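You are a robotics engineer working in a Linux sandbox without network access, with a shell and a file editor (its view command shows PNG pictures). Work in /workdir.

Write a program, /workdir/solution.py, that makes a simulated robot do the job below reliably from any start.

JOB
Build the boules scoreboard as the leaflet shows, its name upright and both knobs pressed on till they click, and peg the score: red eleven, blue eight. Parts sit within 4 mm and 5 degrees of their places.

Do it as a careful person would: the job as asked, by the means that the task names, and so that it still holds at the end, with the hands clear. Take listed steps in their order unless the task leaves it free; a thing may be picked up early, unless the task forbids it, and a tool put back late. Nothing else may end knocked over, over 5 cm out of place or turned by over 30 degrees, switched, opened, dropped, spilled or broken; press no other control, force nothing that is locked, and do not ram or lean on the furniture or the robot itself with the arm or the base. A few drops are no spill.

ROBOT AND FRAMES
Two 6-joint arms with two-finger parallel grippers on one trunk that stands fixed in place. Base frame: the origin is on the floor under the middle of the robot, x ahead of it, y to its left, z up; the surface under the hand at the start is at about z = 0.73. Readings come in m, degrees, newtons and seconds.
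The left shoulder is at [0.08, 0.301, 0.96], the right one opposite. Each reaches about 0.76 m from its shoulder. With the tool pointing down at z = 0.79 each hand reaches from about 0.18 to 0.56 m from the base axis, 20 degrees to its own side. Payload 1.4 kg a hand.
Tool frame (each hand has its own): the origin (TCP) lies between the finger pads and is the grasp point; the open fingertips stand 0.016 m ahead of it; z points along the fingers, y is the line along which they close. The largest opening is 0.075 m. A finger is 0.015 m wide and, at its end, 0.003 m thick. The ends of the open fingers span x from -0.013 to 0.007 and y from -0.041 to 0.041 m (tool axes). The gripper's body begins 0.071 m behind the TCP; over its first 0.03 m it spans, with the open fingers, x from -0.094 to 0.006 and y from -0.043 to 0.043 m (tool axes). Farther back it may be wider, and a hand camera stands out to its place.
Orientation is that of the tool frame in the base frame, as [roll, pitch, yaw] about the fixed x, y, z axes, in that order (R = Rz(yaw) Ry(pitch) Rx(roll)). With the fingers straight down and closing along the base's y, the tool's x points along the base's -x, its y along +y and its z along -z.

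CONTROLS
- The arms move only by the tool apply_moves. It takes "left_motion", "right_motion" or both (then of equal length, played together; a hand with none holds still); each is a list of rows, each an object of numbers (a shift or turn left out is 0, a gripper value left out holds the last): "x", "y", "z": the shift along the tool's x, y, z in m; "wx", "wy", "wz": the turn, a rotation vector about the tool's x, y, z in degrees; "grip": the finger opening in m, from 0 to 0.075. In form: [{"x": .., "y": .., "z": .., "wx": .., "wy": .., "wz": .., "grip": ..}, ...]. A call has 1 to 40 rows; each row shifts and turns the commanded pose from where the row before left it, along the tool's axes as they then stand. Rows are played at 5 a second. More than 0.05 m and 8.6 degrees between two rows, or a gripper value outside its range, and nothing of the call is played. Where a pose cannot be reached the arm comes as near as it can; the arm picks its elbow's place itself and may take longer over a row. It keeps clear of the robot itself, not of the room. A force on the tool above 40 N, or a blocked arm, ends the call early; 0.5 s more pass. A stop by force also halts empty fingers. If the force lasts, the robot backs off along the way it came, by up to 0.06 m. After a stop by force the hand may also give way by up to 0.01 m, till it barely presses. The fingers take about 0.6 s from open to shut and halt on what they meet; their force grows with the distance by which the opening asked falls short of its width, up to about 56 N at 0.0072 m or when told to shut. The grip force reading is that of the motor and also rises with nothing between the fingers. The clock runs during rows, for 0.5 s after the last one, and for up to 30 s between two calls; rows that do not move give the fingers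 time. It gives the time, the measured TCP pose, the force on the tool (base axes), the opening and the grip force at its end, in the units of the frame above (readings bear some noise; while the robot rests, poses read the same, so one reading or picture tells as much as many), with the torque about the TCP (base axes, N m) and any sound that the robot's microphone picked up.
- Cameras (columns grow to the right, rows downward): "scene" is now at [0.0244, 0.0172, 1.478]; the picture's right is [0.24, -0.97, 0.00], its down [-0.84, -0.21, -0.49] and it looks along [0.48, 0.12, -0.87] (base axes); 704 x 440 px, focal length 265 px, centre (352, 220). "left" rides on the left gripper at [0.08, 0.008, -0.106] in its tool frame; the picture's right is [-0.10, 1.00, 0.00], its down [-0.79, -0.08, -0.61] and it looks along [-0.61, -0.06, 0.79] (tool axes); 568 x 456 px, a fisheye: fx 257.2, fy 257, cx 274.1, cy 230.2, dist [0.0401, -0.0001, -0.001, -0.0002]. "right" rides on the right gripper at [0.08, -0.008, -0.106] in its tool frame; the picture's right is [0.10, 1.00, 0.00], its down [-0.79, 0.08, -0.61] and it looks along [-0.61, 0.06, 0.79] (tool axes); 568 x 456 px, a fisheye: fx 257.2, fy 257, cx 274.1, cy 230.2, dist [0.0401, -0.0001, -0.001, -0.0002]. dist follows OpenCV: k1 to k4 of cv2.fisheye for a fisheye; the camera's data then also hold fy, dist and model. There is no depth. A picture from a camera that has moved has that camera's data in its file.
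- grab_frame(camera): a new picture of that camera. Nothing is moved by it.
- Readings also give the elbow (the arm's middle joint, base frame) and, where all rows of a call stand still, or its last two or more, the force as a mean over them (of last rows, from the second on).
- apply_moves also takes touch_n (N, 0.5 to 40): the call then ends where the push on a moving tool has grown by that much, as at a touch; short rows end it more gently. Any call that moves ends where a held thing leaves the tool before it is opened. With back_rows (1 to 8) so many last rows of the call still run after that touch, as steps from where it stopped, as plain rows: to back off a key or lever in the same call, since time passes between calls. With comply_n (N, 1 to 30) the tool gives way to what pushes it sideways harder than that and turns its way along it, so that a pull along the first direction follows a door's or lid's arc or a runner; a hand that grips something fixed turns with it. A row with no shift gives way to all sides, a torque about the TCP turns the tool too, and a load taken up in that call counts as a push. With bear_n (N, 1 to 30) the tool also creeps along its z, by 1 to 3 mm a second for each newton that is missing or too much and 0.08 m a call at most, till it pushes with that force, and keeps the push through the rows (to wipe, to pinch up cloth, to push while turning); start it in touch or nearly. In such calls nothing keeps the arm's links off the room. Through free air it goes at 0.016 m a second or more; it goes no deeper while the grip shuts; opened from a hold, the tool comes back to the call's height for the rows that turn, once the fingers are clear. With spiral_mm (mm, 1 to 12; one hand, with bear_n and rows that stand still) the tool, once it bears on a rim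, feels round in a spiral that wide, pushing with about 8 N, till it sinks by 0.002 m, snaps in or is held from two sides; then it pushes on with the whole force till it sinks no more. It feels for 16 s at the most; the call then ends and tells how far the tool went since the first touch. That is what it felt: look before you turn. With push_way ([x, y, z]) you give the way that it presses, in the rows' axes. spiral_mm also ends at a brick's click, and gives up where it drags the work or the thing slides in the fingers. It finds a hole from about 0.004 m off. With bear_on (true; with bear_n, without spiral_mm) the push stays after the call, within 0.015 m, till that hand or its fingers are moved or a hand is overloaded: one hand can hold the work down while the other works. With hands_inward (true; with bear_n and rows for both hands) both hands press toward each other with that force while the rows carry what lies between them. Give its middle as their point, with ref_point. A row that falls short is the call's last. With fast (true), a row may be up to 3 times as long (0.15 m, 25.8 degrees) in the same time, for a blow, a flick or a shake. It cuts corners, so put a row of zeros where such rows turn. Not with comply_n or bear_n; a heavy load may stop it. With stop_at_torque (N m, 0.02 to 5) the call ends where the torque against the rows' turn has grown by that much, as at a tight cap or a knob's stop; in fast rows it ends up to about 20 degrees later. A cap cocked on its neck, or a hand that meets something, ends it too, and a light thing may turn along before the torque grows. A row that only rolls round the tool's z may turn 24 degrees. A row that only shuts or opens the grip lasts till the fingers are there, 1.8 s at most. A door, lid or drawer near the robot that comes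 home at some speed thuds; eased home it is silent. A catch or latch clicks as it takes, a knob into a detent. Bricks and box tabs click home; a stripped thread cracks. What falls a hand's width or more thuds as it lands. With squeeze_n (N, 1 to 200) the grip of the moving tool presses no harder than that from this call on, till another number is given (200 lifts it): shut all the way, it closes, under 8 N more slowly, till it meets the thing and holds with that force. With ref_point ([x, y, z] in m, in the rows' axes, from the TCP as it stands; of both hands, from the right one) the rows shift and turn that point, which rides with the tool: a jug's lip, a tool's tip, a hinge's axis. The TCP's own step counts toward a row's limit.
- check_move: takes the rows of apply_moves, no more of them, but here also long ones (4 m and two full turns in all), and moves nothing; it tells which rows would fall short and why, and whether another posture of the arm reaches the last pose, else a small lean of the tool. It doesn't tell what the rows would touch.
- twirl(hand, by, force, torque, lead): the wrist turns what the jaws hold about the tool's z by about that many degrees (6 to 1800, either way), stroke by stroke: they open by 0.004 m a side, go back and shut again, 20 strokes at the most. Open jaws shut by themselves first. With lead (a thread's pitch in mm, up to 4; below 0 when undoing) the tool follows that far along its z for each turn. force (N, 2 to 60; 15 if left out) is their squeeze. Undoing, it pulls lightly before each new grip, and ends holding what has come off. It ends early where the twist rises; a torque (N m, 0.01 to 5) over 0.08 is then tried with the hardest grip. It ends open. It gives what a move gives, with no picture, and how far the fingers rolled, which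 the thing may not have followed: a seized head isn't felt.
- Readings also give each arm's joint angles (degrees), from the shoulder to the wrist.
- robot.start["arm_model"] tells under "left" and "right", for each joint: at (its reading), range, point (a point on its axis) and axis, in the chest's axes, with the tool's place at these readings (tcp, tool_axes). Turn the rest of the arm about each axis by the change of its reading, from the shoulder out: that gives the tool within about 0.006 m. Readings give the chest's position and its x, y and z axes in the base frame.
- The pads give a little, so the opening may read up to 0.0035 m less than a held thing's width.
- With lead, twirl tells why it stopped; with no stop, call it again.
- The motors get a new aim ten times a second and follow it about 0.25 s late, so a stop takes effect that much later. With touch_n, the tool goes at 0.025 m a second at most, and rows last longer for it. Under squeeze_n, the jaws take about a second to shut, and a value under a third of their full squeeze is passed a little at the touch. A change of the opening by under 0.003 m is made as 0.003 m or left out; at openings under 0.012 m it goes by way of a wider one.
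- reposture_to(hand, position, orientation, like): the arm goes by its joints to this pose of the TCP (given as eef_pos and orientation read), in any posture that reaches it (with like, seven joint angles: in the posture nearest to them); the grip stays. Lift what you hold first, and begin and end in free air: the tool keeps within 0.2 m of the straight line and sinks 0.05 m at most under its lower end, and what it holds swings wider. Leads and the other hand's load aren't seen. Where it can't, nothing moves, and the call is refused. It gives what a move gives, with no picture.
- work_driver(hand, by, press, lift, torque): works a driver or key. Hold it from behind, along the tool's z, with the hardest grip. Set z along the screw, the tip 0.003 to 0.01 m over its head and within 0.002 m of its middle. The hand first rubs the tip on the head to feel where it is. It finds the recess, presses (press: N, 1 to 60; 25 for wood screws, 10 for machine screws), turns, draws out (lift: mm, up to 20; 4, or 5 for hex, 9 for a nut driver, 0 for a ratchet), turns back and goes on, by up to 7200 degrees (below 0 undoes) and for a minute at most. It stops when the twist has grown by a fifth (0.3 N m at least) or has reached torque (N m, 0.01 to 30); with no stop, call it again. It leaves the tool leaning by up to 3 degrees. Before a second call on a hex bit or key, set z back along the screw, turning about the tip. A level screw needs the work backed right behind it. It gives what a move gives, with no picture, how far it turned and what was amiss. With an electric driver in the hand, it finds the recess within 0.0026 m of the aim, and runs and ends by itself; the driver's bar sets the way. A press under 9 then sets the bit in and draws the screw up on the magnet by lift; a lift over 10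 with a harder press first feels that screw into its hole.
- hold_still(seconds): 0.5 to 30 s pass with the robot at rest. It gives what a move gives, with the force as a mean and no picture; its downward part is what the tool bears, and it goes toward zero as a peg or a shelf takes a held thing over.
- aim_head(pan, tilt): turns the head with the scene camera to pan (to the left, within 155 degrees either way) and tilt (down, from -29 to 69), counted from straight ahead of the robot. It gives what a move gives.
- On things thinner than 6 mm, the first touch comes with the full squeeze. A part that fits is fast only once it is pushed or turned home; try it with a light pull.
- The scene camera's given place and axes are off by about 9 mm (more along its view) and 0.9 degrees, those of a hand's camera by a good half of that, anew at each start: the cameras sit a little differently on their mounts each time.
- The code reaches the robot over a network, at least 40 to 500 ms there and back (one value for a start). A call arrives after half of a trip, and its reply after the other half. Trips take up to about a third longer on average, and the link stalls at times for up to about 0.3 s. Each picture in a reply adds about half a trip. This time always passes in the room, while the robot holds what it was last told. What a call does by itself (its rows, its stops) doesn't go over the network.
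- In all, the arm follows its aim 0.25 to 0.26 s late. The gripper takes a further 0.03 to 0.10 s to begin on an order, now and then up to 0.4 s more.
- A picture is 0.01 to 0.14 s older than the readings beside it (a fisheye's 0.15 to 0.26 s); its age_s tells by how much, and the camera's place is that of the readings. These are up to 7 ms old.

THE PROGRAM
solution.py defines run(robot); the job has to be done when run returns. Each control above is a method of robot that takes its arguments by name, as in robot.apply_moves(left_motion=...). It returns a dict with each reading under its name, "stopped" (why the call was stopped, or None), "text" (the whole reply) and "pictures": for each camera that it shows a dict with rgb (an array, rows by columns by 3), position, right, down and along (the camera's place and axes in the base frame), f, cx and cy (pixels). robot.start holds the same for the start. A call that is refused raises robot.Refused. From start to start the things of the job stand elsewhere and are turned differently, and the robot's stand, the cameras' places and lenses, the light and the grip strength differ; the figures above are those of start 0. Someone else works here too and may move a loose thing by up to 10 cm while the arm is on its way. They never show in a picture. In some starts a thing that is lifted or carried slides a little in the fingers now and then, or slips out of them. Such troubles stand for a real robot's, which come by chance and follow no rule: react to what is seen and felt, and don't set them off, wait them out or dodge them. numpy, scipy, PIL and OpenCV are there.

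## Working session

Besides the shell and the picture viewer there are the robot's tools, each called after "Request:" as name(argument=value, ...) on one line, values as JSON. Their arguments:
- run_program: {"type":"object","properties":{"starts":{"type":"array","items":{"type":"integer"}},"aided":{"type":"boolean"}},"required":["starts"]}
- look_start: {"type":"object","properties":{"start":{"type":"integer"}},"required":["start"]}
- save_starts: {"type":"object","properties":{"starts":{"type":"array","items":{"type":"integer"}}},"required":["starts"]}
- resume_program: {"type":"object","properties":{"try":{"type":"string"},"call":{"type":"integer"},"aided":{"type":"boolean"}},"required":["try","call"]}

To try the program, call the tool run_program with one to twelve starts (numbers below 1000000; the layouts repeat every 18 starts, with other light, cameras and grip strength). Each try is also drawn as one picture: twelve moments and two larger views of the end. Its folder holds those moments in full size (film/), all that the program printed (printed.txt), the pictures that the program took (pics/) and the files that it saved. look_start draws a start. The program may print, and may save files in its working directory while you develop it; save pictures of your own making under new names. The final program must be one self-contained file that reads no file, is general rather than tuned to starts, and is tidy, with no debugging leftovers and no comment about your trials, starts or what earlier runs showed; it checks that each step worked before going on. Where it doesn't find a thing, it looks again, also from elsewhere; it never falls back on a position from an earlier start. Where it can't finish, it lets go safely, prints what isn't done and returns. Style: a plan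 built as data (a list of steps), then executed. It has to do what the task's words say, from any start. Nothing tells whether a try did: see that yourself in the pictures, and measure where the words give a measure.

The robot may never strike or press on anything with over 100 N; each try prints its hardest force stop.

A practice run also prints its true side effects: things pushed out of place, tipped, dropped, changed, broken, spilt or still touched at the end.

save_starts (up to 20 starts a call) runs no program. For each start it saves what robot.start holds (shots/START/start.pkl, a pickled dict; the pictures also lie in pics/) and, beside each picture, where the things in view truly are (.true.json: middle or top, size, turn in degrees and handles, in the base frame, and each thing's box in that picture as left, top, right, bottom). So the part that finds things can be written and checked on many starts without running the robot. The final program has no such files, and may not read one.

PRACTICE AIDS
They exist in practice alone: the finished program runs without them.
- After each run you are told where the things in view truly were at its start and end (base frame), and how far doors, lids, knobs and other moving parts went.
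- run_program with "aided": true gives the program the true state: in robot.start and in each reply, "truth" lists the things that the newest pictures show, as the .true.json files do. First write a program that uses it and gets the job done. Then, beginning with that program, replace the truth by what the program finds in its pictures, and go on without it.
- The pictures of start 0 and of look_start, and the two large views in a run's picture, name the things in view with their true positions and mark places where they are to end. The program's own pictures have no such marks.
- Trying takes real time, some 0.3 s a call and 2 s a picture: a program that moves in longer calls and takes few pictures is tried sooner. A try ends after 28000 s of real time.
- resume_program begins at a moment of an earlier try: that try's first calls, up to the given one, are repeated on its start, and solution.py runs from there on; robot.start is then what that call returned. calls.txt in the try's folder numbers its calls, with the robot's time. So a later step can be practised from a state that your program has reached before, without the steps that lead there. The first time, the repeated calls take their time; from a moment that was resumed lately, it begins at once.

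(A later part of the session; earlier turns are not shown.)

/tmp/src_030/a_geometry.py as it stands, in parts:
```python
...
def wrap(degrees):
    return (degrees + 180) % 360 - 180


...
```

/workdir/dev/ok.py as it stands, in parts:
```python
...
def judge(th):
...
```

View /workdir/runs/031_start236/film.png

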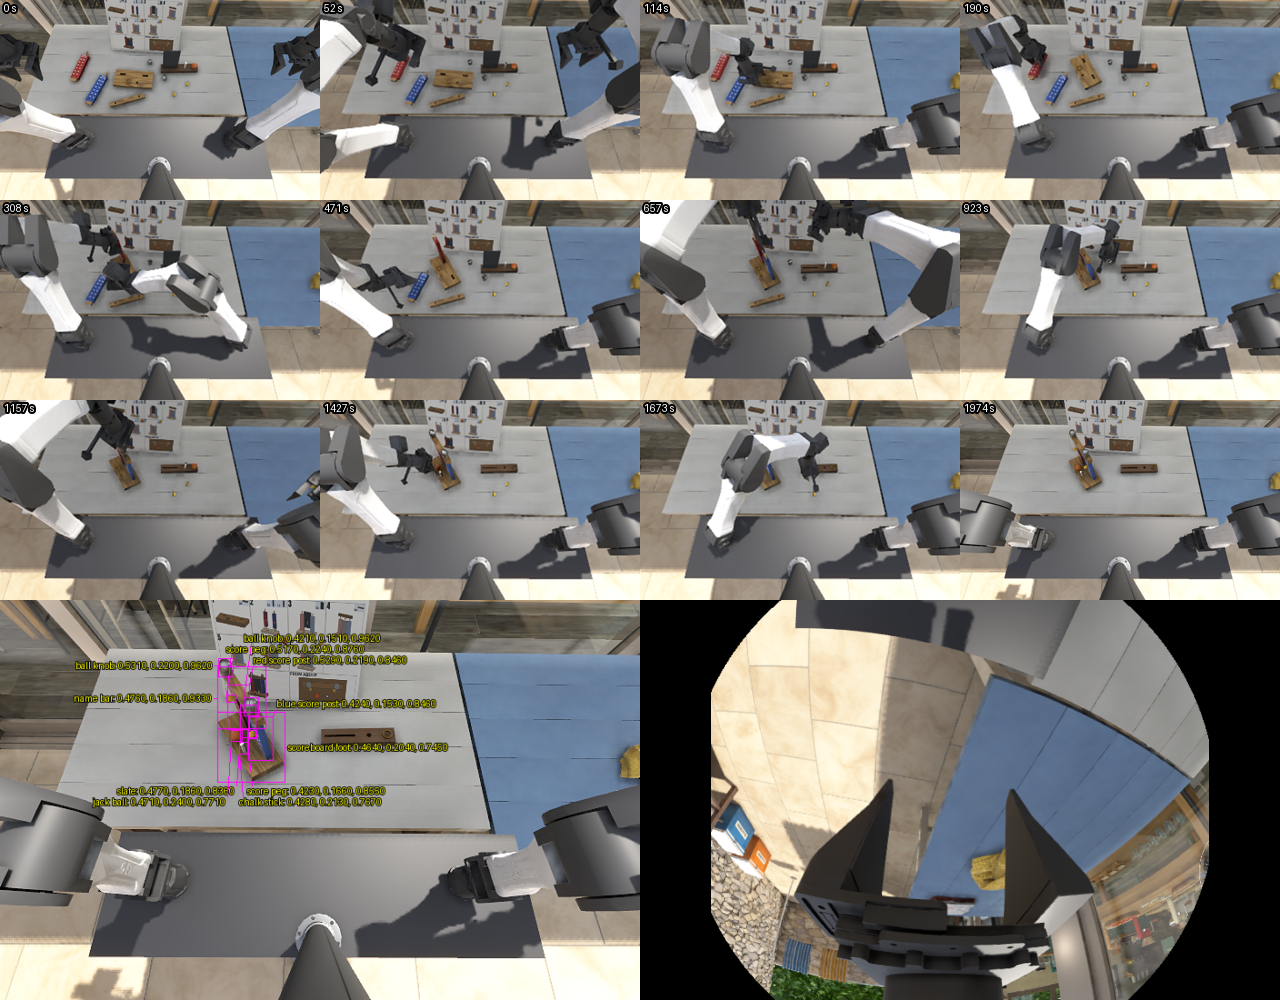

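```bash
mkdir -p /workdir/dev/ends; cd /workdir/dev; cat > ends/031.txt <<'E'
220: scoreboard foot middle [0.383, 0.131, 0.745], turned -150.0 degrees; red score post middle [0.447, 0.143, 0.846], turned -150.0 degrees; score peg middle [0.436, 0.149, 0.876], turned -147.0 degrees; blue score post middle [0.34, 0.081, 0.846], turned -150.0 degrees; score peg middle [0.341, 0.094, 0.855], turned -149.0 degrees; slate middle [0.395, 0.113, 0.836], turned -150.0 degrees; chalk stick middle [0.349, 0.141, 0.767], turned -120.0 degrees; jack ball middle [0.391, 0.166, 0.771], turned -30.0 degrees; name bar middle [0.394, 0.111, 0.933], turned 30.0 degrees; ball knob middle [0.45, 0.144, 0.962], turned 113.0 degrees; ball knob middle [0.337, 0.08, 0.962], turned 54.0 degrees
221: scoreboard foot middle [0.327, 0.433, 0.745], turned 2.0 degrees; red score post middle [0.264, 0.453, 0.846], turned 2.0 degrees; score peg middle [0.382, 0.446, 0.856], turned 1.0 degrees; blue score post middle [0.388, 0.457, 0.846], turned 2.0 degrees; score peg middle [0.272, 0.442, 0.877], turned 1.0 degrees; slate middle [0.326, 0.455, 0.836], turned 2.0 degrees; chalk stick middle [0.353, 0.408, 0.767], turned 17.0 degrees; jack ball middle [0.303, 0.406, 0.771], turned -164.0 degrees; name bar middle [0.326, 0.455, 0.933], turned 2.0 degrees; ball knob middle [0.261, 0.453, 0.962], turned -173.0 degrees; ball knob middle [0.391, 0.457, 0.962], turned -151.0 degrees
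223: scoreboard foot middle [0.493, 0.004, 0.745], turned -110.0 degrees; red score post middle [0.534, 0.055, 0.846], turned -110.0 degrees; score peg middle [0.522, 0.052, 0.876], turned -109.0 degrees; blue score post middle [0.492, -0.061, 0.846], turned -110.0 degrees; score peg middle [0.485, -0.052, 0.856], turned -98.0 degrees; slate middle [0.514, -0.002, 0.836], turned -109.0 degrees; chalk stick middle [0.459, -0.011, 0.767], turned -139.0 degrees; jack ball middle [0.477, 0.037, 0.771], turned -125.0 degrees; name bar middle [0.513, -0.003, 0.933], turned -110.0 degrees; ball knob middle [0.535, 0.058, 0.962], turned -67.0 degrees; ball knob middle [0.491, -0.064, 0.962], turned 34.0 degrees
225: scoreboard foot middle [0.413, -0.018, 0.745], turned -139.0 degrees; red score post middle [0.474, 0.005, 0.846], turned -139.0 degrees; score peg middle [0.379, -0.063, 0.855], turned -137.0 degrees; blue score post middle [0.38, -0.075, 0.846], turned -140.0 degrees; score peg middle [0.462, 0.009, 0.876], turned -143.0 degrees; slate middle [0.427, -0.036, 0.836], turned -139.0 degrees; chalk stick middle [0.377, -0.015, 0.767], turned -155.0 degrees; jack ball middle [0.415, 0.018, 0.771], turned 33.0 degrees; name bar middle [0.427, -0.035, 0.933], turned -139.0 degrees; ball knob middle [0.477, 0.007, 0.962], turned 132.0 degrees; ball knob middle [0.378, -0.077, 0.962], turned 128.0 degrees
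227: scoreboard foot middle [0.404, -0.022, 0.745], turned -89.0 degrees; red score post middle [0.425, 0.04, 0.846], turned -89.0 degrees; score peg middle [0.415, 0.033, 0.876], turned -96.0 degrees; blue score post middle [0.427, -0.084, 0.846], turned -89.0 degrees; score peg middle [0.416, -0.077, 0.856], turned -86.0 degrees; slate middle [0.426, -0.023, 0.836], turned -89.0 degrees; chalk stick middle [0.378, -0.047, 0.767], turned -104.0 degrees; jack ball middle [0.378, 0.003, 0.771], turned 30.0 degrees; name bar middle [0.426, -0.021, 0.933], turned 91.0 degrees; ball knob middle [0.427, -0.087, 0.962], turned -47.0 degrees; ball knob middle [0.425, 0.043, 0.962], turned 137.0 degrees
229: scoreboard foot middle [0.492, 0.122, 0.745], turned -61.0 degrees; red score post middle [0.48, 0.187, 0.846], turned -61.0 degrees; score peg middle [0.475, 0.175, 0.876], turned -68.0 degrees; blue score post middle [0.541, 0.079, 0.846], turned -61.0 degrees; score peg middle [0.529, 0.08, 0.855], turned -64.0 degrees; slate middle [0.51, 0.134, 0.836], turned -61.0 degrees; chalk stick middle [0.481, 0.087, 0.767], turned -46.0 degrees; jack ball middle [0.457, 0.131, 0.771], turned -32.0 degrees; name bar middle [0.511, 0.134, 0.933], turned -61.0 degrees; ball knob middle [0.479, 0.189, 0.962], turned 142.0 degrees; ball knob middle [0.543, 0.076, 0.962], turned 83.0 degrees
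234: scoreboard foot middle [0.43, 0.248, 0.745], turned -70.0 degrees; red score post middle [0.429, 0.314, 0.846], turned -70.0 degrees; score peg middle [0.422, 0.303, 0.877], turned -73.0 degrees; blue score post middle [0.472, 0.198, 0.846], turned -70.0 degrees; score peg middle [0.46, 0.201, 0.856], turned -66.0 degrees; slate middle [0.451, 0.257, 0.836], turned -69.0 degrees; chalk stick middle [0.414, 0.215, 0.767], turned -24.0 degrees; jack ball middle [0.397, 0.262, 0.771], turned -25.0 degrees; name bar middle [0.451, 0.256, 0.933], turned 111.0 degrees; ball knob middle [0.473, 0.195, 0.962], turned 157.0 degrees; ball knob middle [0.428, 0.317, 0.962], turned 173.0 degrees
236: scoreboard foot middle [0.464, 0.204, 0.745], turned -148.0 degrees; red score post middle [0.529, 0.219, 0.846], turned -148.0 degrees; score peg middle [0.423, 0.166, 0.855], turned -144.0 degrees; blue score post middle [0.424, 0.153, 0.846], turned -148.0 degrees; score peg middle [0.517, 0.224, 0.876], turned -150.0 degrees; slate middle [0.477, 0.186, 0.836], turned 33.0 degrees; chalk stick middle [0.428, 0.213, 0.767], turned -57.0 degrees; jack ball middle [0.471, 0.24, 0.771], turned -87.0 degrees; name bar middle [0.476, 0.186, 0.933], turned -147.0 degrees; ball knob middle [0.531, 0.22, 0.962], turned -18.0 degrees; ball knob middle [0.421, 0.151, 0.962], turned -60.0 degrees
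240: scoreboard foot middle [0.393, -0.008, 0.745], turned -140.0 degrees; red score post middle [0.454, 0.014, 0.846], turned -140.0 degrees; score peg middle [0.442, 0.018, 0.877], turned -151.0 degrees; blue score post middle [0.359, -0.065, 0.846], turned -140.0 degrees; score peg middle [0.357, -0.052, 0.856], turned -138.0 degrees; slate middle [0.406, -0.026, 0.836], turned -141.0 degrees; chalk stick middle [0.356, -0.004, 0.767], turned -155.0 degrees; jack ball middle [0.395, 0.028, 0.771], turned 44.0 degrees; name bar middle [0.406, -0.025, 0.933], turned -140.0 degrees; ball knob middle [0.457, 0.016, 0.962], turned -119.0 degrees; ball knob middle [0.356, -0.067, 0.962], turned 3.0 degrees
244: scoreboard foot middle [0.42, 0.059, 0.745], turned -91.0 degrees; red score post middle [0.442, 0.121, 0.846], turned -91.0 degrees; score peg middle [0.43, 0.113, 0.876], turned -85.0 degrees; blue score post middle [0.441, -0.004, 0.846], turned -90.0 degrees; score peg middle [0.431, 0.003, 0.855], turned -82.0 degrees; slate middle [0.442, 0.057, 0.836], turned -90.0 degrees; chalk stick middle [0.394, 0.034, 0.767], turned -61.0 degrees; jack ball middle [0.394, 0.084, 0.771], turned -61.0 degrees; name bar middle [0.442, 0.059, 0.933], turned -90.0 degrees; ball knob middle [0.441, -0.007, 0.962], turned -175.0 degrees; ball knob middle [0.443, 0.124, 0.962], turned 23.0 degrees
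249: scoreboard foot middle [0.377, 0.101, 0.745], turned -126.0 degrees; red score post middle [0.431, 0.138, 0.846], turned -126.0 degrees; score peg middle [0.354, 0.05, 0.855], turned -124.0 degrees; blue score post middle [0.358, 0.038, 0.846], turned -126.0 degrees; score peg middle [0.418, 0.139, 0.876], turned -123.0 degrees; slate middle [0.395, 0.089, 0.836], turned -126.0 degrees; chalk stick middle [0.34, 0.096, 0.767], turned -126.0 degrees; jack ball middle [0.37, 0.137, 0.771], turned -83.0 degrees; name bar middle [0.395, 0.088, 0.933], turned 54.0 degrees; ball knob middle [0.356, 0.036, 0.962], turned 30.0 degrees; ball knob middle [0.433, 0.141, 0.962], turned 28.0 degrees
251: scoreboard foot middle [0.421, -0.008, 0.745], turned -131.0 degrees; red score post middle [0.478, 0.024, 0.846], turned -131.0 degrees; score peg middle [0.465, 0.025, 0.877], turned -130.0 degrees; blue score post middle [0.397, -0.07, 0.846], turned -131.0 degrees; score peg middle [0.393, -0.058, 0.855], turned -122.0 degrees; slate middle [0.437, -0.023, 0.836], turned -130.0 degrees; chalk stick middle [0.385, -0.011, 0.767], turned -131.0 degrees; jack ball middle [0.417, 0.027, 0.771], turned 49.0 degrees; name bar middle [0.438, -0.024, 0.933], turned -131.0 degrees; ball knob middle [0.395, -0.072, 0.962], turned 11.0 degrees; ball knob middle [0.48, 0.026, 0.962], turned -68.0 degrees
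E
cat > ends.py <<'E'
from ok import *
import re
for l in open('ends/%s.txt'%sys.argv[1]):
    k,r=l.split(':',1)
    th=[dict(name=n.strip(),centre=np.array(eval(c)),yaw=float(y)) for n,c,y in re.findall(r'([a-z ]+) middle (\[.*?\]), turned (\S+)',r)]
    f=th[0]['yaw']
    print(k,judge(th),' peg yaws',[wrap(t['yaw']-f) for t in th if t['name']=='score peg'])
E
python ends.py 031
```

```text
220 0.7 0.3 1.5 0.9 0.5 0.9 0.7 0.7 0.8 0.7  peg yaws [3.0, 1.0]
221 0.3 0.2 0.2 0.2 0.4 0.3 0.2 0.2 0.8 0.8  peg yaws [-1.0, -1.0]
223 0.9 0.9 1.6/1 0.9 1.0 0.7 1.1 0.6 0.8 0.6  peg yaws [1.0, 12.0]
225 1.1 0.7/1 1.5 0.6 1.2 0.5 0.2 0.2 0.6 0.6  peg yaws [2.0, -4.0]
227 0.4 0.4 1.4 0.6 0.4 0.4 0.6 0.6 0.7 0.7  peg yaws [-7.0, 3.0]
229 1.2 0.6 1.8 1.4 0.9 0.3 0.7 0.3 0.9 0.8  peg yaws [-7.0, -3.0]
234 0.5 0.7 1.5/1 0.6/1 0.6 0.6 0.6 0.6 0.8 1.0  peg yaws [-3.0, 4.0]
236 1.1 1.1 1.5/1 0.7/1 0.3 0.5 1.0 0.8 0.8 1.1  peg yaws [4.0, -2.0]
240 1.2 0.7 1.6/1 1.2 0.9 1.4 1.1 0.4 0.9 1.4  peg yaws [-11.0, 2.0]
244 1.1 0.6/1 1.6/1 0.4/1 0.4 0.6 0.6 0.6 2.6 1.1  peg yaws [6.0, 9.0]
249 0.3 0.4 1.0 0.2 0.3 0.8 1.3 0.8 0.8 0.6  peg yaws [2.0, 3.0]
251 0.5 0.8 0.8/1 1.6 0.7 0.5 1.2 1.2 1.3 1.2  peg yaws [1.0, 9.0]
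```

```bash
cd /workdir/runs/031_start236; ls pics | sort -n | tail -40 | tr '\n' ' '; cat /workdir/dev/w.py; cat /workdir/dev/trace.py | head -120
```

```text
951_left.json 951_left.png 955_left.json 955_left.png 967_left.json 967_left.png 977_left.json 977_left.png 978_right.json 978_right.png 982_left.json 982_left.png 983_right.json 983_right.png 1001_left.json 1001_left.png 1002_right.json 1002_right.png 1016_left.json 1016_left.png 1017_right.json 1017_right.png 1033_left.json 1033_left.png 1034_right.json 1034_right.png 1035_scene.json 1035_scene.png 1037_left.json 1037_left.png 1038_right.json 1038_right.png 1042_left.json 1042_left.png 1043_right.json 1043_right.png 1047_left.json 1047_left.png 1048_right.json 1048_right.png import os
os.environ['OMP_NUM_THREADS']=os.environ['OPENBLAS_NUM_THREADS']='1'
from lib import *
cv2.setNumThreads(1)
for f in sorted(glob.glob('/workdir/src/[a-z]_*.py')): exec(compile(open(f).read(),f,'exec'))
def lying(x,y,yaw,z,c,cx=0): return shift(x,y,z)@turn(Z,yaw)@turn(X,-90)@shift(x=-cx,z=-c)
def place(t):
    n=t['name']; x,y,z=t['centre']; yaw=t['yaw']
    if n=='red score post': return 'red',lying(x,y,yaw,.739,.0885,.003)
    if n=='blue score post': return 'blue',lying(x,y,yaw,.739,.0885,-.003)
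    if n=='score peg': return 'peg',lying(x,y,yaw,.737,-.001)
    if 'leaflet' in n: return 'leaflet',shift(x,y,.73)@turn(Z,yaw)@shift(y=-.096)
    k={'scoreboard foot':'foot','name bar':'bar','ball knob':'knob','slate holder':'holder','slate':'slate','chalk stick':'chalk','jack ball':'jack'}.get(n)
    return k,shift(x,y,t['foot_top_z'][0]+.015*(k=='jack'))@turn(Z,yaw)
def overlay(v,bodies=None,sc=2,crop=None,up=True):
    im=cv2.resize(v.picture.rgb.astype(np.uint8),None,fx=sc,fy=sc,interpolation=cv2.INTER_CUBIC)
    for b in v.world.known() if bodies is None else bodies:
        M=inv(v.camera.pose)@b.pose; rows=v._outline(b,M)
        for a,c in zip(v.picture.project(apply(M,rows[:,:3])),rows[:,3]):
            cv2.circle(im,(int(((a[0]+0.5)*sc-0.5)*8),int(((a[1]+0.5)*sc-0.5)*8)),5,(0,255,0) if c else (0,255,255),-1,cv2.LINE_AA,3)
    if crop: im=im[int(crop[1]*sc):int(crop[3]*sc),int(crop[0]*sc):int(crop[2]*sc)]
    return im[::-1,::-1].copy() if v.picture.bend is not None and up else im
class Stub:
    def __init__(s,start): s.start=start
def truth_world(i):
    start,P,T=survey(i); w=World(Stub(start)); free=dict(w.things)
    for t in sorted(T,key=lambda t:t['name']!='slate holder'):
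        k,p=place(t); n=[n for n in free if PARTS[n]==k][0]; b=free.pop(n)
        if b.parent is None: w.lay(b,p,spread((1,1,.1),(.05,.05,.7)))
        b.known=True
    return w,P,T
def replay(i,hook):
    w,P,T=truth_world(i)
    for cam,p,r in P:
        for a in w.arms: a.read(r)
        v=View(w,w.cameras[cam],p); w.track(v,[v]); hook(w,cam,v)
    return w
def rect(v,T,xr,yr,res,step=0.02):
    xs=np.arange(xr[0],xr[1],res); ys=np.arange(yr[1],yr[0],-res)
    G=np.stack(list(np.meshgrid(xs,ys))+[np.zeros((len(ys),len(xs)))],-1)
    im=Image.fromarray(cv2.remap(v.picture.rgb,v.pixels(apply(T,G.reshape(-1,3))).reshape(len(ys),-1,2).astype(np.float32),None,cv2.INTER_CUBIC).clip(0,255).astype(np.uint8)); d=ImageDraw.Draw(im)
    for x in np.arange(np.ceil(xr[0]/step),xr[1]/step)*step:
        u=(x-xr[0])/res; d.text((u+1,0),'%d'%round(x*1000),fill=(255,0,255))
        for y in np.arange(np.ceil(yr[0]/step),yr[1]/step)*step:
            t=(yr[1]-y)/res; d.line([u-2,t,u+2,t],fill=(0,255,0)); d.line([u,t-2,u,t+2],fill=(0,255,0))
    for y in np.arange(np.ceil(yr[0]/step),yr[1]/step)*step: d.text((0,(yr[1]-y)/res-5),'%d'%round(y*1000),fill=(255,0,255))
    return im
def ideal(i):
    w,P,T=truth_world(i)
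    for arm in w.arms: arm.joints.values[:]=0; arm.tool.rel=np.eye(4); arm.joints.correct(0)
    for n in IN_HOLDER: w.things[n].known=True
    return w
STATES={}
def calls(run):
    """(n, name, kw, reply) and the last note before"""
    L=load(f'/workdir/runs/{run}/log.pkl'); out=[None]; notes={}
    for n,a,r in L[1:]:
        if n=='note': (STATES.setdefault(run,{}) if a[0]=='state' else notes)[len(out)-1]=a
        else: out.append((n,a,r))
    return L[0][2],out,notes
def joint_log(run,hand):
    st,C,_=calls(run); ch=Chain(st,hand); cmd=read_pose(st,hand); out={}
    for k,c in enumerate(C):
        if c is None or c[0] not in('apply_moves','hold_still') or 'refused' in c[2]: continue
        rows=c[1].get(hand+'_motion',[]); path=[]
        for row in rows:
            v=[row.get(n,0) for n in ('x','y','z','wx','wy','wz')]; cmd=cmd@twist(np.r_[v[:3],np.radians(v[3:])]); path.append(ch.angles(cmd))
        if c[2]['stopped'] and rows: cmd=read_pose(c[2],hand)
        out[k]=dict(order=ch.angles(cmd),q=ch.angles(read_pose(c[2],hand)),rows=len(rows),path=path,t=c[2]['clock'],F=np.r_[c[2][hand+'_force'],c[2][hand+'_moment']],ja=c[2][hand+'_joint angles'])
    return ch,out
def pic(c):
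    cam=c[1]['camera']; p=dict(c[2]['pictures'][cam]); p['rgb']=cv2.imdecode(p['rgb'],1); return p
def restore(run,k,cache={}):
    """world as after the look that ended with call k; views of that look"""
    if run not in cache: cache[run]=calls(run)
    st,C,N=cache[run]
    k=min(j for j in N if j>=k and N[j][0]=='look'); _,cams,S=N[k]
    class W0(World):
        def track(s,*v): pass
    w=W0(Stub(st)); del W0.track
    last=[c[2] for c in C[1:k+1] if 'left_eef_pos' in c[2]][-1]
    for a in w.arms:
        a.read(last); a.joints.true=S['q'][a.hand]; a.tool.parent=None; a.tool.rel=S['tools'][a.hand]
    for n,c in w.cameras.items(): c.parent=None; c.rel=S['cameras'][n]
    for n,b in w.things.items(): b.parent=None; b.rel,b.known=S['things'][n][:2]
    return w,[View(w,w.cameras[c[1]['camera']],pic(c)) for c in C[k-len(cams)+1:k+1]]
def zoom(v,point,half=60,sc=4,lines=True,bodies=None):
    c=v.pixels(np.array([point]))[0]; H,W=v.picture.rgb.shape[:2]
    x=int(np.clip(c[0],half,W-half)); y=int(np.clip(c[1],half,H-half))
    return overlay(v,bodies if lines else [],sc,(x-half,y-half,x+half,y+half))
class Replay:
    class Refused(Exception): pass
    def __init__(s,st,C): s.start,s.C,s.n=st,C,0
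    def __getattr__(s,name):
        def call(**k):
            s.n+=1; c=s.C[s.n]; assert c[0]==name,(s.n,c[0],name)
            return dict(c[2],pictures={c[1]['camera']:pic(c)}) if name=='grab_frame' else c[2]
        return call
def revive(run,k,cache={}):
    """a Job as it was before the look that holds call k (or the next one); job.cams names that look's cameras"""
    if run not in cache: cache[run]=calls(run)
    st,C,N=cache[run]; SS=STATES[run]
    k=min(j for j in SS if j+1+len(SS[j][1])>=k); _,cams,S=SS[k]
    track=World.track; World.track=lambda s,*v:None
    job=Job(World(Replay(st,C))); World.track=track; w=job.world; w.robot.n=k; job.cams=cams; M=w.kalman.members
    n=len(S['P']); 
    for m,d in zip(M,S['members']):
        if isinstance(m,Joints): m.values,m.way,m.q=d; m.terms=m._terms(m.q); m.correct(0.0)
        else:
            m.parent=None if d[0] is None else M[d[0]]; m.rel=d[1]
            if d[2] is not None: m.known=d[2]
    w.kalman.P=S['P'].copy(); w.whites={w.cameras[n]:v for n,v in S['whites'].items() if v is not None}
    for a,(l,b,g),gap in zip(w.arms,S['loads'],S['gaps']): a.load,a.burden,a.grip,a.gap=(w.things[l] if l else None),b,g,gap
    job.placed=set(S.get('placed',()))
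    for nm in S.get('tumbled',()): w.things[nm].tumbled=True
    if S['site'] is not None: job.table=Table(w); job.table.site=S['site']
    return job
def onward(job,run):
    """moves a revived job on to its next look; False at the end"""
    w=job.world; r=w.robot; SS=STATES[run]; later=[j for j in SS if j>=r.n]
    if not later: return False
    k=min(later); _,job.cams,S=SS[k]; M=w.kalman.members; ev=list(S['events'])
    while True:
        while ev and ev[0][0]<=r.n:
            _,name,par,rel,cov=ev.pop(0); w.things[name].settle(None if par is None else M[par],rel,cov)
        if r.n>=k: break
        r.n+=1; rep=r.C[r.n][2]
        if 'left_eef_pos' in rep:
            for a in w.arms: a.read(rep)
    for m,d in zip(M,S['members']):
        if isinstance(m,Body): m.known=d[2]
    for a,(l,b,g) in zip(w.arms,S['loads']): a.load,a.burden,a.grip=(w.things[l] if l else None),b,g
    return True
def verbose():
    f=World._follow
    def g(s,v,b,vs):
        n=len(b.fits); P=b.pose; c=v.camera.pose; f(s,v,b,vs)
        if len(b.fits)>n:
            t=b.fits[-1]; print('  %-11s q %.2f len %3.0f surprise %4.1f shift'%(b.name,t.quality,t.length,t.surprise),(P[:3,:3]@t.shift[:3]*1e3).round(1),np.degrees(P[:3,:3]@t.shift[3:]).round(1),'cam moved',((v.camera.pose-c)[:3,3]*1e3).round(1))
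    World._follow=g


# ---- development only
import pickle, time, traceback, sys
np.set_printoptions(precision=2, suppress=True, linewidth=200)

class Logged:
    def __init__(self, robot):
        self._r, self._f = robot, open('log.pkl', 'wb')
        self.start, self.Refused, self.n, self.pics, self.clock, self.truth = robot.start, robot.Refused, 0, 0, 0.0, {}
        pickle.dump(('start', {}, robot.start), self._f)
    def note(self, *a):
        pickle.dump(('note', a, None), self._f); self._f.flush()
    def __getattr__(self, name):
        def call(**kw):
            self.n += 1
            try:
                r = getattr(self._r, name)(**kw)
            except self.Refused as e:
                pickle.dump((name, kw, {'refused': str(e)}), self._f); say('REFUSED', e)
                raise
            s = dict(r); self.clock = r.get('clock', self.clock)
            s['pictures'] = {c: dict(p, rgb=cv2.imencode('.png', np.asarray(p['rgb']))[1]) for c, p in r.get('pictures', {}).items()}
            if name != 'grab_frame': s.pop('truth', None)
            else:
                th = r.get('truth') or []
                self.truth[kw['camera']] = th['things'] if isinstance(th, dict) else th
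            pickle.dump((name, kw, s), self._f); self._f.flush()
            odd = [k + ': ' + str(v) for k, v in r.items() if 'joints allow' not in k and 'every row' not in k and 'so far' not in k and not k.startswith(('left_', 'right_', 'chest', 'head')) and k not in ('text', 'pictures', 'truth', 'clock', 'stopped')]
            if name != 'grab_frame' and (odd or r['stopped']): say('REPLY', r['stopped'], odd)
            return r
        return call

LOG, DEPTH, TRACE, T0 = None, 0, None, time.time()
def say(*a):
    global TRACE
    TRACE = TRACE or open('trace.txt', 'w')
    print('%4d %4.0f %4.0f' % (LOG.n, LOG.clock, time.time() - T0), ' ' * DEPTH, *a, file=TRACE, flush=True)

def brief(a):
    if isinstance(a, Body): return a.name
    if isinstance(a, Arm): return a.hand
    if isinstance(a, Leg): return '%s grip %s z%s' % (a.arm.hand, (a.grip.pose[:3, 3] * 1e3).round(), a.grip.pose[:3, 2].round(2))
    if isinstance(a, Fitting): return '%s short %.0f strength %.0f' % (a.body.name, a.short * 1e3, a.arm.strength(a.arm.angles(a.aim(0.0))))
    if isinstance(a, (str, float, int, bool)): return str(a)
    return ''

def traced(cls, name, after=None):
    f = getattr(cls, name)
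    def g(self, *a, **k):
        global DEPTH
        if after is None: say(name, *[brief(x) for x in a], *['%s=%s' % (n, brief(v)) for n, v in k.items()])
        DEPTH += 1; n0 = LOG.n
        try:
            r = f(self, *a, **k)
        except Trouble as e:
            say('!', name, repr(e)); raise
        finally:
            DEPTH -= 1
        if after: after(self, r, LOG.n - n0, *a, **k)
        return r
    setattr(cls, name, g)

def snapshot(w):
    return dict(things={n: (b.pose, b.known, getattr(b.parent, 'name', None) if isinstance(b.parent, Body) else 'hand' if b.parent else None) for n, b in w.things.items()},
                cameras={n: c.pose for n, c in w.cameras.items()}, tools={a.hand: a.tool.pose for a in w.arms}, q={a.hand: a.q for a in w.arms})

def off_seat(job, body):
    if body.name not in SEATS or body.name == 'foot' or not job.table: return ''
    S = seat_pose(job.things, body.name); F = job.things['foot'].pose[:3, :3]
    if norm(S[:3, 3] - body.pose[:3, 3]) > 0.22: return ''
    P = min((body.pose @ t for t in body.kind.twins), key=lambda P: apart(P, S)[1])
    return '%s off %s rot %s' % (body.name, F.T @ (P[:3, 3] - S[:3, 3]) * 1e3, np.degrees(F.T @ untwist(P @ inv(S))[3:]))

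def after_look(job, views, n, *cams, target=None):
    w = job.world; LOG.note('look', cams, snapshot(w))
    short = lambda n: n[0] + n.split()[-1][:3] if ' ' in n else n[:4]
    say('look', ','.join(cams), ' '.join('%s %s' % (short(b.name), '/'.join('%.0f' % (100 * f.quality) + ('!' if f.surprise > 20 else '') for f in b.fits)) for b in w.known() if b.fits),
        *[off_seat(job, b) for b in w.known() if (b.parent and not isinstance(b.parent, Body)) or (b.seated and b.name not in job.placed)])

def after_settle(job, r, n, arm, pose, tolerance, way, point=(0, 0, 0)):
    say('settle', n, 'miss', ((apply(arm.tool.pose, point) - apply(pose, point)) * 1e3).round(1), 'deg %.2f' % apart(pose, arm.tool.pose)[1], 'trim', arm.trim.round(1))

FIT = None
def state(job, arm):
    f = FIT
    if f is None or f.arm is not arm or arm.load is not f.body: return ''
    R = f.home[:3, :3]; A = f.aim(0.0)
    return 'tip %s rot %s' % ((R.T @ (apply(arm.tool.pose, f.tip) - apply(A, f.tip)) * 1e3).round(1), np.degrees(R.T @ untwist(arm.tool.pose @ inv(A))[3:]).round(1))

def after_glide(job, r, n, arm, pose, pace=0.25):
    say('glide miss', ((arm.tool.pose[:3, 3] - pose[:3, 3]) * 1e3).round(1), 'deg %.1f' % apart(pose, arm.tool.pose)[1], state(job, arm))

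def after_stir(job, r, n, arm, pose, point, way, force, radius, sway=0):
    say('stir %.1fN r%.0f' % (force, radius * 1e3), state(job, arm))

def after_relax(job, r, n, arm, force=None):
    say('relax', state(job, arm))

def after_play(job, r, n, arm, *a, **k):
    if sys._getframe(2).f_code.co_name == 'press': say('push', state(job, arm), 'F', r[arm.hand + '_force'], 'lead', (arm.order - arm.joints.q).round(1))

_fit = Fitting.__init__
def _fit2(self, *a, **k):
    global FIT
    _fit(self, *a, **k); FIT = self
Fitting.__init__ = _fit2

def after_fingers(job, r, n, arm, gap, **k):
    say('fingers %.1f -> %.1f force %.0f' % (gap * 1e3, arm.gap * 1e3, r[arm.hand + '_gripper_force']))

def after_search(w, r, n, body, *a, **k):
    say('search', body.name, r, body.centre[:2] * 1e3 if r else '')

def world_state(w):
    M = w.kalman.members
    return dict(P=w.kalman.P.copy(), whites={n: w.whites.get(c) for n, c in w.cameras.items()}, loads=[(a.load and a.load.name, a.burden, a.grip) for a in w.arms], gaps=[a.gap for a in w.arms],
                members=[(m.values, m.way, m.q) if isinstance(m, Joints) else (M.index(m.parent) if m.parent else None, m.rel, getattr(m, 'known', None)) for m in M])
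EVENTS, LOOKING = [], False
def log_states():
```

```bash
cd /workdir; python - <<'E'
from PIL import Image
import glob
d='runs/031_start236/pics/'
names=['1033_left','1037_left','1042_left','1047_left','1034_right','1038_right','1043_right','1048_right']
W=Image.new('RGB',(568*4,456*2))
for i,n in enumerate(names): W.paste(Image.open(d+n+'.png').rotate(180),(568*(i%4),456*(i//4)))
W.resize((1704,684),Image.LANCZOS).save('dev/pics/a.png')
E
cat runs/031_start236/pics/1033_left.json; grep -n "peg" src/b_shapes.py src/g_grips.py; cat src/e_arms.py | sed -n 135,420p
```

```text
{"position": [0.2868, 0.2974, 0.9092], "right": [0.2298, 0.6892, -0.6871], "down": [0.2053, 0.6558, 0.7265], "along": [0.9513, -0.3081, 0.0092], "f": 257.2, "cx": 274.1, "cy": 230.2, "fy": 257.0, "dist": [0.0401, -0.0001, -0.001, -0.0002], "model": "fisheye", "age_s": 0.21}src/b_shapes.py:240:    peg = Shape().rod(0, 0, -15.7, 0, 7.2, "yellow", (-1, 1)).rod(0, 0, -17.3, -15.7, 5.6, "yellow", (-1,)).rod(0, 0, 0, 16, 2.5, "wood", (1,))
src/b_shapes.py:270:        "peg": Kind(peg, "yellow", resting(peg, LYING, UPRIGHT), ROUND,
src/b_shapes.py:288:         "first peg": "peg", "second peg": "peg"}
src/g_grips.py:36:        seats[number + " peg"] = Seat(pose @ move(score_hole(SCORE[colour]) * MM) @ LYING, (name,), 0.016, [0.016 * Z],

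# ---------------------------------------------------------------- the table as it is known

LOOSE = spread((12, 12, 0.2), (0.1, 0.1, 12))
NUDGED = spread((4, 4, 0.1), (0.05, 0.05, 4))
LAID = spread((2, 2, 0.2), (0.1, 0.1, 2))


def on_table(pose, covariance):
    """A covariance in the table's axes, in those of a pose."""
    R = np.kron(np.eye(2), pose[:3, :3].T)
    return R @ covariance @ R.T


def in_pads(grip, mm, degrees):
    """The covariance of a held thing that slides and swivels between the pads by about so much."""
    return adjoint(grip) @ spread((mm, 0.15 * mm, mm), (0.15 * degrees, degrees, 0.15 * degrees)) @ adjoint(grip).T


class World:
    """The robot's link, its cameras and all things on the table."""

    def __init__(self, robot):
        self.robot, self.kalman, self.whites, self.clicks = robot, Filter(), {}, 0
        self.arms = [Arm(self.kalman, robot.start, hand) for hand in HANDS]
        self.cameras = {arm.hand: arm.camera for arm in self.arms}
        self.cameras["scene"] = Frame(self.kalman, None, Picture(robot.start["pictures"]["scene"]).given, spread((6, 6, 9), 0.7))
        self.things = {name: Body(self.kalman, name, KINDS[kind]) for name, kind in PARTS.items()}
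        for name, place in IN_HOLDER.items():
            self.things[name].settle(self.things["holder"], move(np.array(place) * MM), spread((1, 0.6, 0.4), (1, 0.5, 0.5)))
        for hand in HANDS:
            self.track(View(self, self.cameras[hand], robot.start["pictures"][hand]), [])

    def known(self):
        return [body for body in self.things.values() if body.known]

    def family(self, body):
        return [body] + [other for other in self.things.values() if other is not body and other.rides_on(body)]

    def call(self, control, **arguments):
        try:
            reply = getattr(self.robot, control)(**arguments)
        except self.robot.Refused as refusal:
            raise Trouble(str(refusal)) from refusal
        for arm in self.arms:
            arm.read(reply)
        self.clicks += any(word in str(reply.get("heard")) for word in ("snap", "click"))
        return reply

    def hides(self, eye, points, but=()):
        solids = [(body.shape, body.pose, 0.0005) for body in self.known() if body not in but]
        solids += [(shape, T, 0.0015) for shape, T in [(TRUNK, np.eye(4))] + self.arms[0].solids() + self.arms[1].solids()]
        hidden = np.zeros(len(points), bool)
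        for shape, T, grow in solids:
            T = inv(T)
            hidden |= shape.hides(apply(T, eye), apply(T, points), grow)
        return hidden

    def look(self, *cameras):
        """New pictures, with all known things matched in them."""
        self.call("hold_still", seconds=0.5)
        pictures = [self.robot.grab_frame(camera=camera)["pictures"][camera] for camera in cameras]
        views = [View(self, self.cameras[camera], data) for camera, data in zip(cameras, pictures)]
        for body in self.things.values():
            body.fits = []
        for view in views:
            self.track(view, views)
        for arm in self.arms:
            if arm.load and not arm.load.trusted:
                self._follow_load(arm.load, sorted(views, key=lambda view: view.camera is not arm.camera))
        return views

    def track(self, view, views):
        for arm in self.arms:
            if view.camera is arm.camera and arm.gap > OPEN - 0.001 and not arm.load:
                self._learn(view, arm.jaws, view.fit(arm.jaws))
        # The clearest things come first, since each one tells better where the camera is; of the others, bases come before their parts.
        fits = [(view.fit(body), body) for body in self.known() if all(body is not arm.load for arm in self.arms)]
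        for _, body in sorted([pair for pair in fits if pair[0]], key=lambda pair: -pair[0].merit * (pair[0].quality > 0.55)):
            self._follow(view, body, views)

    def _learn(self, view, body, fit, least=FAIR):
        if fit and fit.length >= 20:
            body.fits.append(fit)
            if fit.quality > least and fit.surprise < 30:
                trust = 0.05 if body.kind is KINDS["leaflet"] else float(ramp(fit.quality, 0.25, 0.6))
                self.kalman.update(view.coupling(body), trust * fit.H, trust * fit.b)

    def _follow(self, view, body, views):
        """Matches a thing that may have been nudged, if all the views speak for that, of it and of what rides on it."""
        fit = view.fit(body)
        if fit and fit.length > 50 and (fit.quality < 0.55 or fit.surprise > 20):
            leeway = spread(1.5, 2) if body.parent else on_table(body.pose, NUDGED)
            other = view.fit(body, leeway)
            if (other and other.quality > max(fit.quality + 0.1 * (fit.surprise <= 20) - 0.02, 0.5) and other.surprise < 16
                    and self.support(body, other.shift, views) > self.support(body, np.zeros(6), views) - CLEARLY):
                body.loosen(leeway)
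                fit = other
        self._learn(view, body, fit)

    def support(self, body, shift, views):
        """The merit of a thing and of what rides on it, were it shifted so."""
        rel, body.rel = body.rel, body.rel @ twist(shift)
        fits = [view.fit(member, spread(0.7, 0.7)) for view in views for member in self.family(body) if member.known]
        body.rel = rel
        return sum(fit.merit for fit in fits if fit)

    def _follow_load(self, body, views):
        """Matches a held thing, which is only taken to have slid where the pictures together clearly speak for that."""
        doubts = {view: view.doubt(body) for view in views}

        def story(order, leeway):
            pose, surprise = body.pose, 0.0
            for view in order:
                fit = view.match(body, pose, leeway + doubts[view])
                if fit and fit.length >= 20 and fit.quality > FINE:
                    pose, surprise = pose @ twist(fit.shift), surprise + fit.surprise
                    leeway = np.linalg.solve(np.eye(6) + leeway @ fit.H, leeway)
            fits = filter(None, (view.match(body, pose, 0.2 * doubts[view]) for view in views))
            return sum(fit.merit for fit in fits) - 0.1 * surprise, pose, leeway

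        fits = filter(None, (view.fit(body) for view in views))
        if any(fit.length > 40 and (fit.quality < 0.6 or fit.surprise > 12) for fit in fits):
            slides = [story(order, in_pads(inv(body.rel), 4 * scale, 7 * scale))
                      for scale in (1, 2.5) for order in itertools.permutations(views)]
            # Nothing slides upward.
            slides = [slide for slide in slides if (slide[1] @ inv(body.rel) - body.parent.pose)[2, 3] < 0.003]
            merit, pose, leeway = max(slides, key=lambda slide: slide[0], default=(-np.inf, None, None))
            if merit > story(views, np.zeros((6, 6)))[0] + 1.6:
                body.rel = inv(body.parent.pose) @ pose
                body.loosen(leeway)
        for view in views:
            self._learn(view, body, view.fit(body), FINE)

    def turns_out_otherwise(self, body, views):
        """Whether a peg's pin or the bar's name shows it to lie another way round than was thought, which is then put right."""
        turns = [np.eye(4), *body.kind.lookalikes]
        merits = [sum(view.speaks_for(body, body.pose @ T) for view in views) for T in turns] if turns[1:] else [0]
        if max(merits) < merits[0] + CLEARLY:
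            return False
        body.settle(body.parent, body.rel @ turns[np.argmax(merits)], spread(1.5, 1.5))
        return True

    def lay(self, body, pose, covariance):
        """Takes a thing to lie loose in a pose, with a covariance in the table's axes."""
        body.settle(None, pose, on_table(pose, covariance))

    def bases(self, body):
        """What a thing may lie on, besides the table."""
        return [self.things[name] for name in ("foot", "holder") if body.tumbled and body.size < 0.08]

    def level(self, body, points):
        """The height of what bears a thing at some places."""
        levels = np.full(np.shape(points)[:-1], TABLE)
        for base in self.bases(body):
            high = base.shape.blocks[0][1]
            levels[(np.abs(apply(inv(base.pose), points)[..., :2]) < high[:2]).all(-1)] = TABLE + high[2]
        return levels

    def at_rest(self, body):
        """The nearest pose in which a thing lies still; a round thing is spun about its axis to suit."""
        pose = move(body.centre) if body.kind is KINDS["jack"] else body.pose
        if body.kind.twins is ROUND and abs(pose[2, 2]) < 0.9:
            pose = pose @ turn(Z, heading(pose[2, :2]) + 90)
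        rest = max(body.kind.rests, key=lambda rest: rest[2, :3] @ pose[2, :3])
        R = (pose @ inv(rest))[:3, :3]
        return shift(*body.centre[:2], self.level(body, body.centre)) @ turn(Z, heading(R[:2, 0] + (R[1, 1], -R[0, 1]))) @ rest

    def merit(self, body):
        """Above 0 where the newest pictures showed it where it is thought to be, and 0 if they couldn't show it."""
        return sum(fit.merit for fit in body.fits if fit.length > 25)

    def _seeds(self, view, body, rest, level, near):
        """Poses on a level where the picture has the thing's stuff in the thing's size."""
        pitch = 0.003
        outline = apply(rest, corners(*body.shape.blocks[0]))
        half = np.abs(outline[:, :2]).max(0)
        height = np.interp(0.7 if half.max() > 0.02 else 0.45, (0, 1), (outline[:, 2].min(), outline[:, 2].max()))
        x, y = np.meshgrid(np.arange(0.0, 0.9, pitch), np.arange(-0.55, 0.85, pitch))
        points = np.dstack([x, y, np.full(x.shape, level + height)])
        pixels = view.pixels(points)
        stuff, plain, dark = (sample(view.picture.likeness(cue), pixels) for cue in (body.kind.cue, "plain", "dark"))
        if body.kind.cue in SHADES:
            disc = cv2.getStructuringElement(cv2.MORPH_ELLIPSE, (2 * int(half.min() / pitch) + 11,) * 2)
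            stuff = np.minimum(cv2.morphologyEx(stuff, cv2.MORPH_TOPHAT, disc), 1) * np.maximum(plain, 0.5)
        elif body.kind.cue == "brown":
            stuff *= ramp(dark, 0.5, 1.5)
        u, v = np.meshgrid(*[span(norm(half) + 0.012, pitch)] * 2)
        yaws = np.arange(0, 180, 15) if half.max() > 0.02 else np.zeros(1)
        scores = []
        for yaw in np.radians(yaws):
            out = np.maximum(np.abs(u * math.cos(yaw) + v * math.sin(yaw)) - half[0], np.abs(v * math.cos(yaw) - u * math.sin(yaw)) - half[1])
            inside, rim = out < -0.001, (out > 0.003) & (out < 0.012)
            scores.append(cv2.filter2D(stuff, -1, inside / inside.sum() - rim / rim.sum()) * cv2.filter2D(plain + 0.5, -1, rim / rim.sum()))
        best = np.max(scores, 0) * view.picture.shows(pixels) * (np.hypot(x - near[0], y - near[1]) < near[2])
        size = 2 * int(max(half.min(), 0.012) / pitch) + 1
        rows, columns = np.nonzero((best == cv2.dilate(best, np.ones((size, size)))) & (best > 0.15))
        spots = points[rows, columns]
        reach = np.min([norm(spots[:, :2] - arm.chain.base[:2], axis=1) for arm in self.arms], 0)
        borne = (self.level(body, spots) == level) | (level == TABLE)
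        free = borne & view.sees(spots, self.family(body)) & (reach < 0.7 + 0.2 * (not body.kind.grips)) & ((spots[:, 0] > 0.17) | (np.abs(spots[:, 1]) > 0.45))
        ways = (0, 180) if len(yaws) > 1 else (0,) if abs(rest[2, 2]) > 0.9 else range(0, 360, 30)
        return [shift(spots[k, 0], spots[k, 1], level) @ turn(Z, yaws[np.argmax(scores, 0)[rows[k], columns[k]]] + way) @ rest
                for k in np.argsort(-best[rows, columns] * free)[:min(free.sum(), 8 if len(ways) == 1 else 4)] for way in ways]

    def best_guess(self, body, views, guesses, loose=False):
        """The pose that the pictures speak for most, or None; each guess has a view, a pose and a covariance."""
        family, found = self.family(body), []
        before = body.parent, body.rel, [member.known for member in family]
        body.parent = None
        for member in family:
            member.known = True
        for view, pose, covariance in guesses:
            body.rel = pose
            fit = view.match(body, pose, covariance)
            if fit and fit.quality > FAIR:
                body.rel = pose @ twist(fit.shift)
                if not (loose and self.crowded(body, body.rel, -0.004)):
                    fits = [other.match(member, member.pose, spread(1.5, 1)) for other in views for member in family]
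                    found.append((sum(fit.merit for fit in fits if fit), body.rel))
        body.parent, body.rel = before[:2]
        for member, known in zip(family, before[2]):
            member.known = known
        merit, pose = max(found, key=lambda pair: pair[0], default=(0, None))
        return pose if merit > 0.05 * (body.size / MM) ** 0.65 else None

    def adopt(self, body, views):
        """Follows a thing that was found anew."""
        for member in self.family(body):
            member.known, member.fits = True, []
        for member, view in itertools.product(self.family(body), views):
            self._follow(view, member, views)

    def search(self, body, views, near=(0.4, 0.1, 1.0)):
        """Looks for a thing lying loose near a place (x, y, radius); whether it was found."""
        wide = spread((7, 7, 0.2), (0.1, 0.1, 12)) if body.size < 0.06 else LOOSE
        rests = body.kind.rests if body.tumbled else body.kind.rests[:1]
        levels = [TABLE] + [TABLE + base.shape.blocks[0][1][2] for base in self.bases(body)]
        guesses = [(view, pose, on_table(pose, wide)) for view, rest, level in itertools.product(views, rests, levels)
                   for pose in self._seeds(view, body, rest, level, near)]
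        pose = self.best_guess(body, views, guesses, loose=True)
        if pose is not None:
            self.lay(body, pose, LOOSE if body.size > 0.2 else spread((8, 8, 0.2), (0.5, 0.5, 10)))
            self.adopt(body, views)
            self.turns_out_otherwise(body, views)
        return pose is not None

    def spot(self, body, views, parent, poses, covariance):
        """Looks for a thing in some poses on another; whether it was found."""
        pose = self.best_guess(body, views, [(view, pose, covariance) for view in views for pose in poses])
        if pose is not None:
            body.settle(parent, inv(parent.pose) @ pose, covariance)
            self.adopt(body, views)
        return pose is not None

    def crowded(self, body, poses, margin, others=None):
        """Whether a thing in these poses comes nearer than a margin to others."""
        spheres = body.shape.spheres()
        others = [other for other in self.known() if not other.rides_on(body)] if others is None else others
        blocks = [(other.pose, *block) for other in others for block in other.shape.blocks]
        return distances(apply(poses, spheres[:, :3]), spheres[:, 3], blocks) < margin


def distances(centres, radii, blocks):
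    """For each set of spheres, the least gap to any of the blocks (pose, low, high), up to 5 cm."""
    points, sizes = centres.reshape(-1, 3), np.broadcast_to(radii, centres.shape[:-1]).ravel()
    gaps = np.full(len(points), 0.05)
    for T, low, high in blocks:
        middle, half = apply(T, (low + high) / 2), (high - low) / 2
        extent = np.abs(T[:3, :3]) @ half + 0.05
        k = np.nonzero(points[:, 2] - sizes < middle[2] + extent[2])[0]
        k = k[(np.abs(points[k, :2] - middle[:2]) - sizes[k, None] < extent[:2]).all(1)]
        if len(k):
            out = np.abs((points[k] - middle) @ T[:3, :3]) - half
            gaps[k] = np.minimum(gaps[k], norm(np.maximum(out, 0), axis=1) + np.minimum(out.max(1), 0) - sizes[k])
    return gaps.reshape(centres.shape[:-1]).min(-1)Traceback (most recent call last):
  File "<stdin>", line 7, in <module>
    fp = builtins.open(filename, "w+b")
FileNotFoundError: [Errno 2] No such file or directory: 'dev/pics/a.png'
```

View /workdir/dev/pics/a.png

```text
The path /workdir/dev/pics/a.png does not exist. Please provide a valid path.
```

```bash
cd /workdir; mkdir -p /tmp/p; python - <<'E'
from PIL import Image
import glob
d='runs/031_start236/pics/'
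names=['1033_left','1037_left','1042_left','1047_left','1034_right','1038_right','1043_right','1048_right']
W=Image.new('RGB',(568*4,456*2))
for i,n in enumerate(names): W.paste(Image.open(d+n+'.png').rotate(180),(568*(i%4),456*(i//4)))
W.resize((1988,798),Image.LANCZOS).save('/tmp/p/a.png')
E
```

```text
(no output)
```

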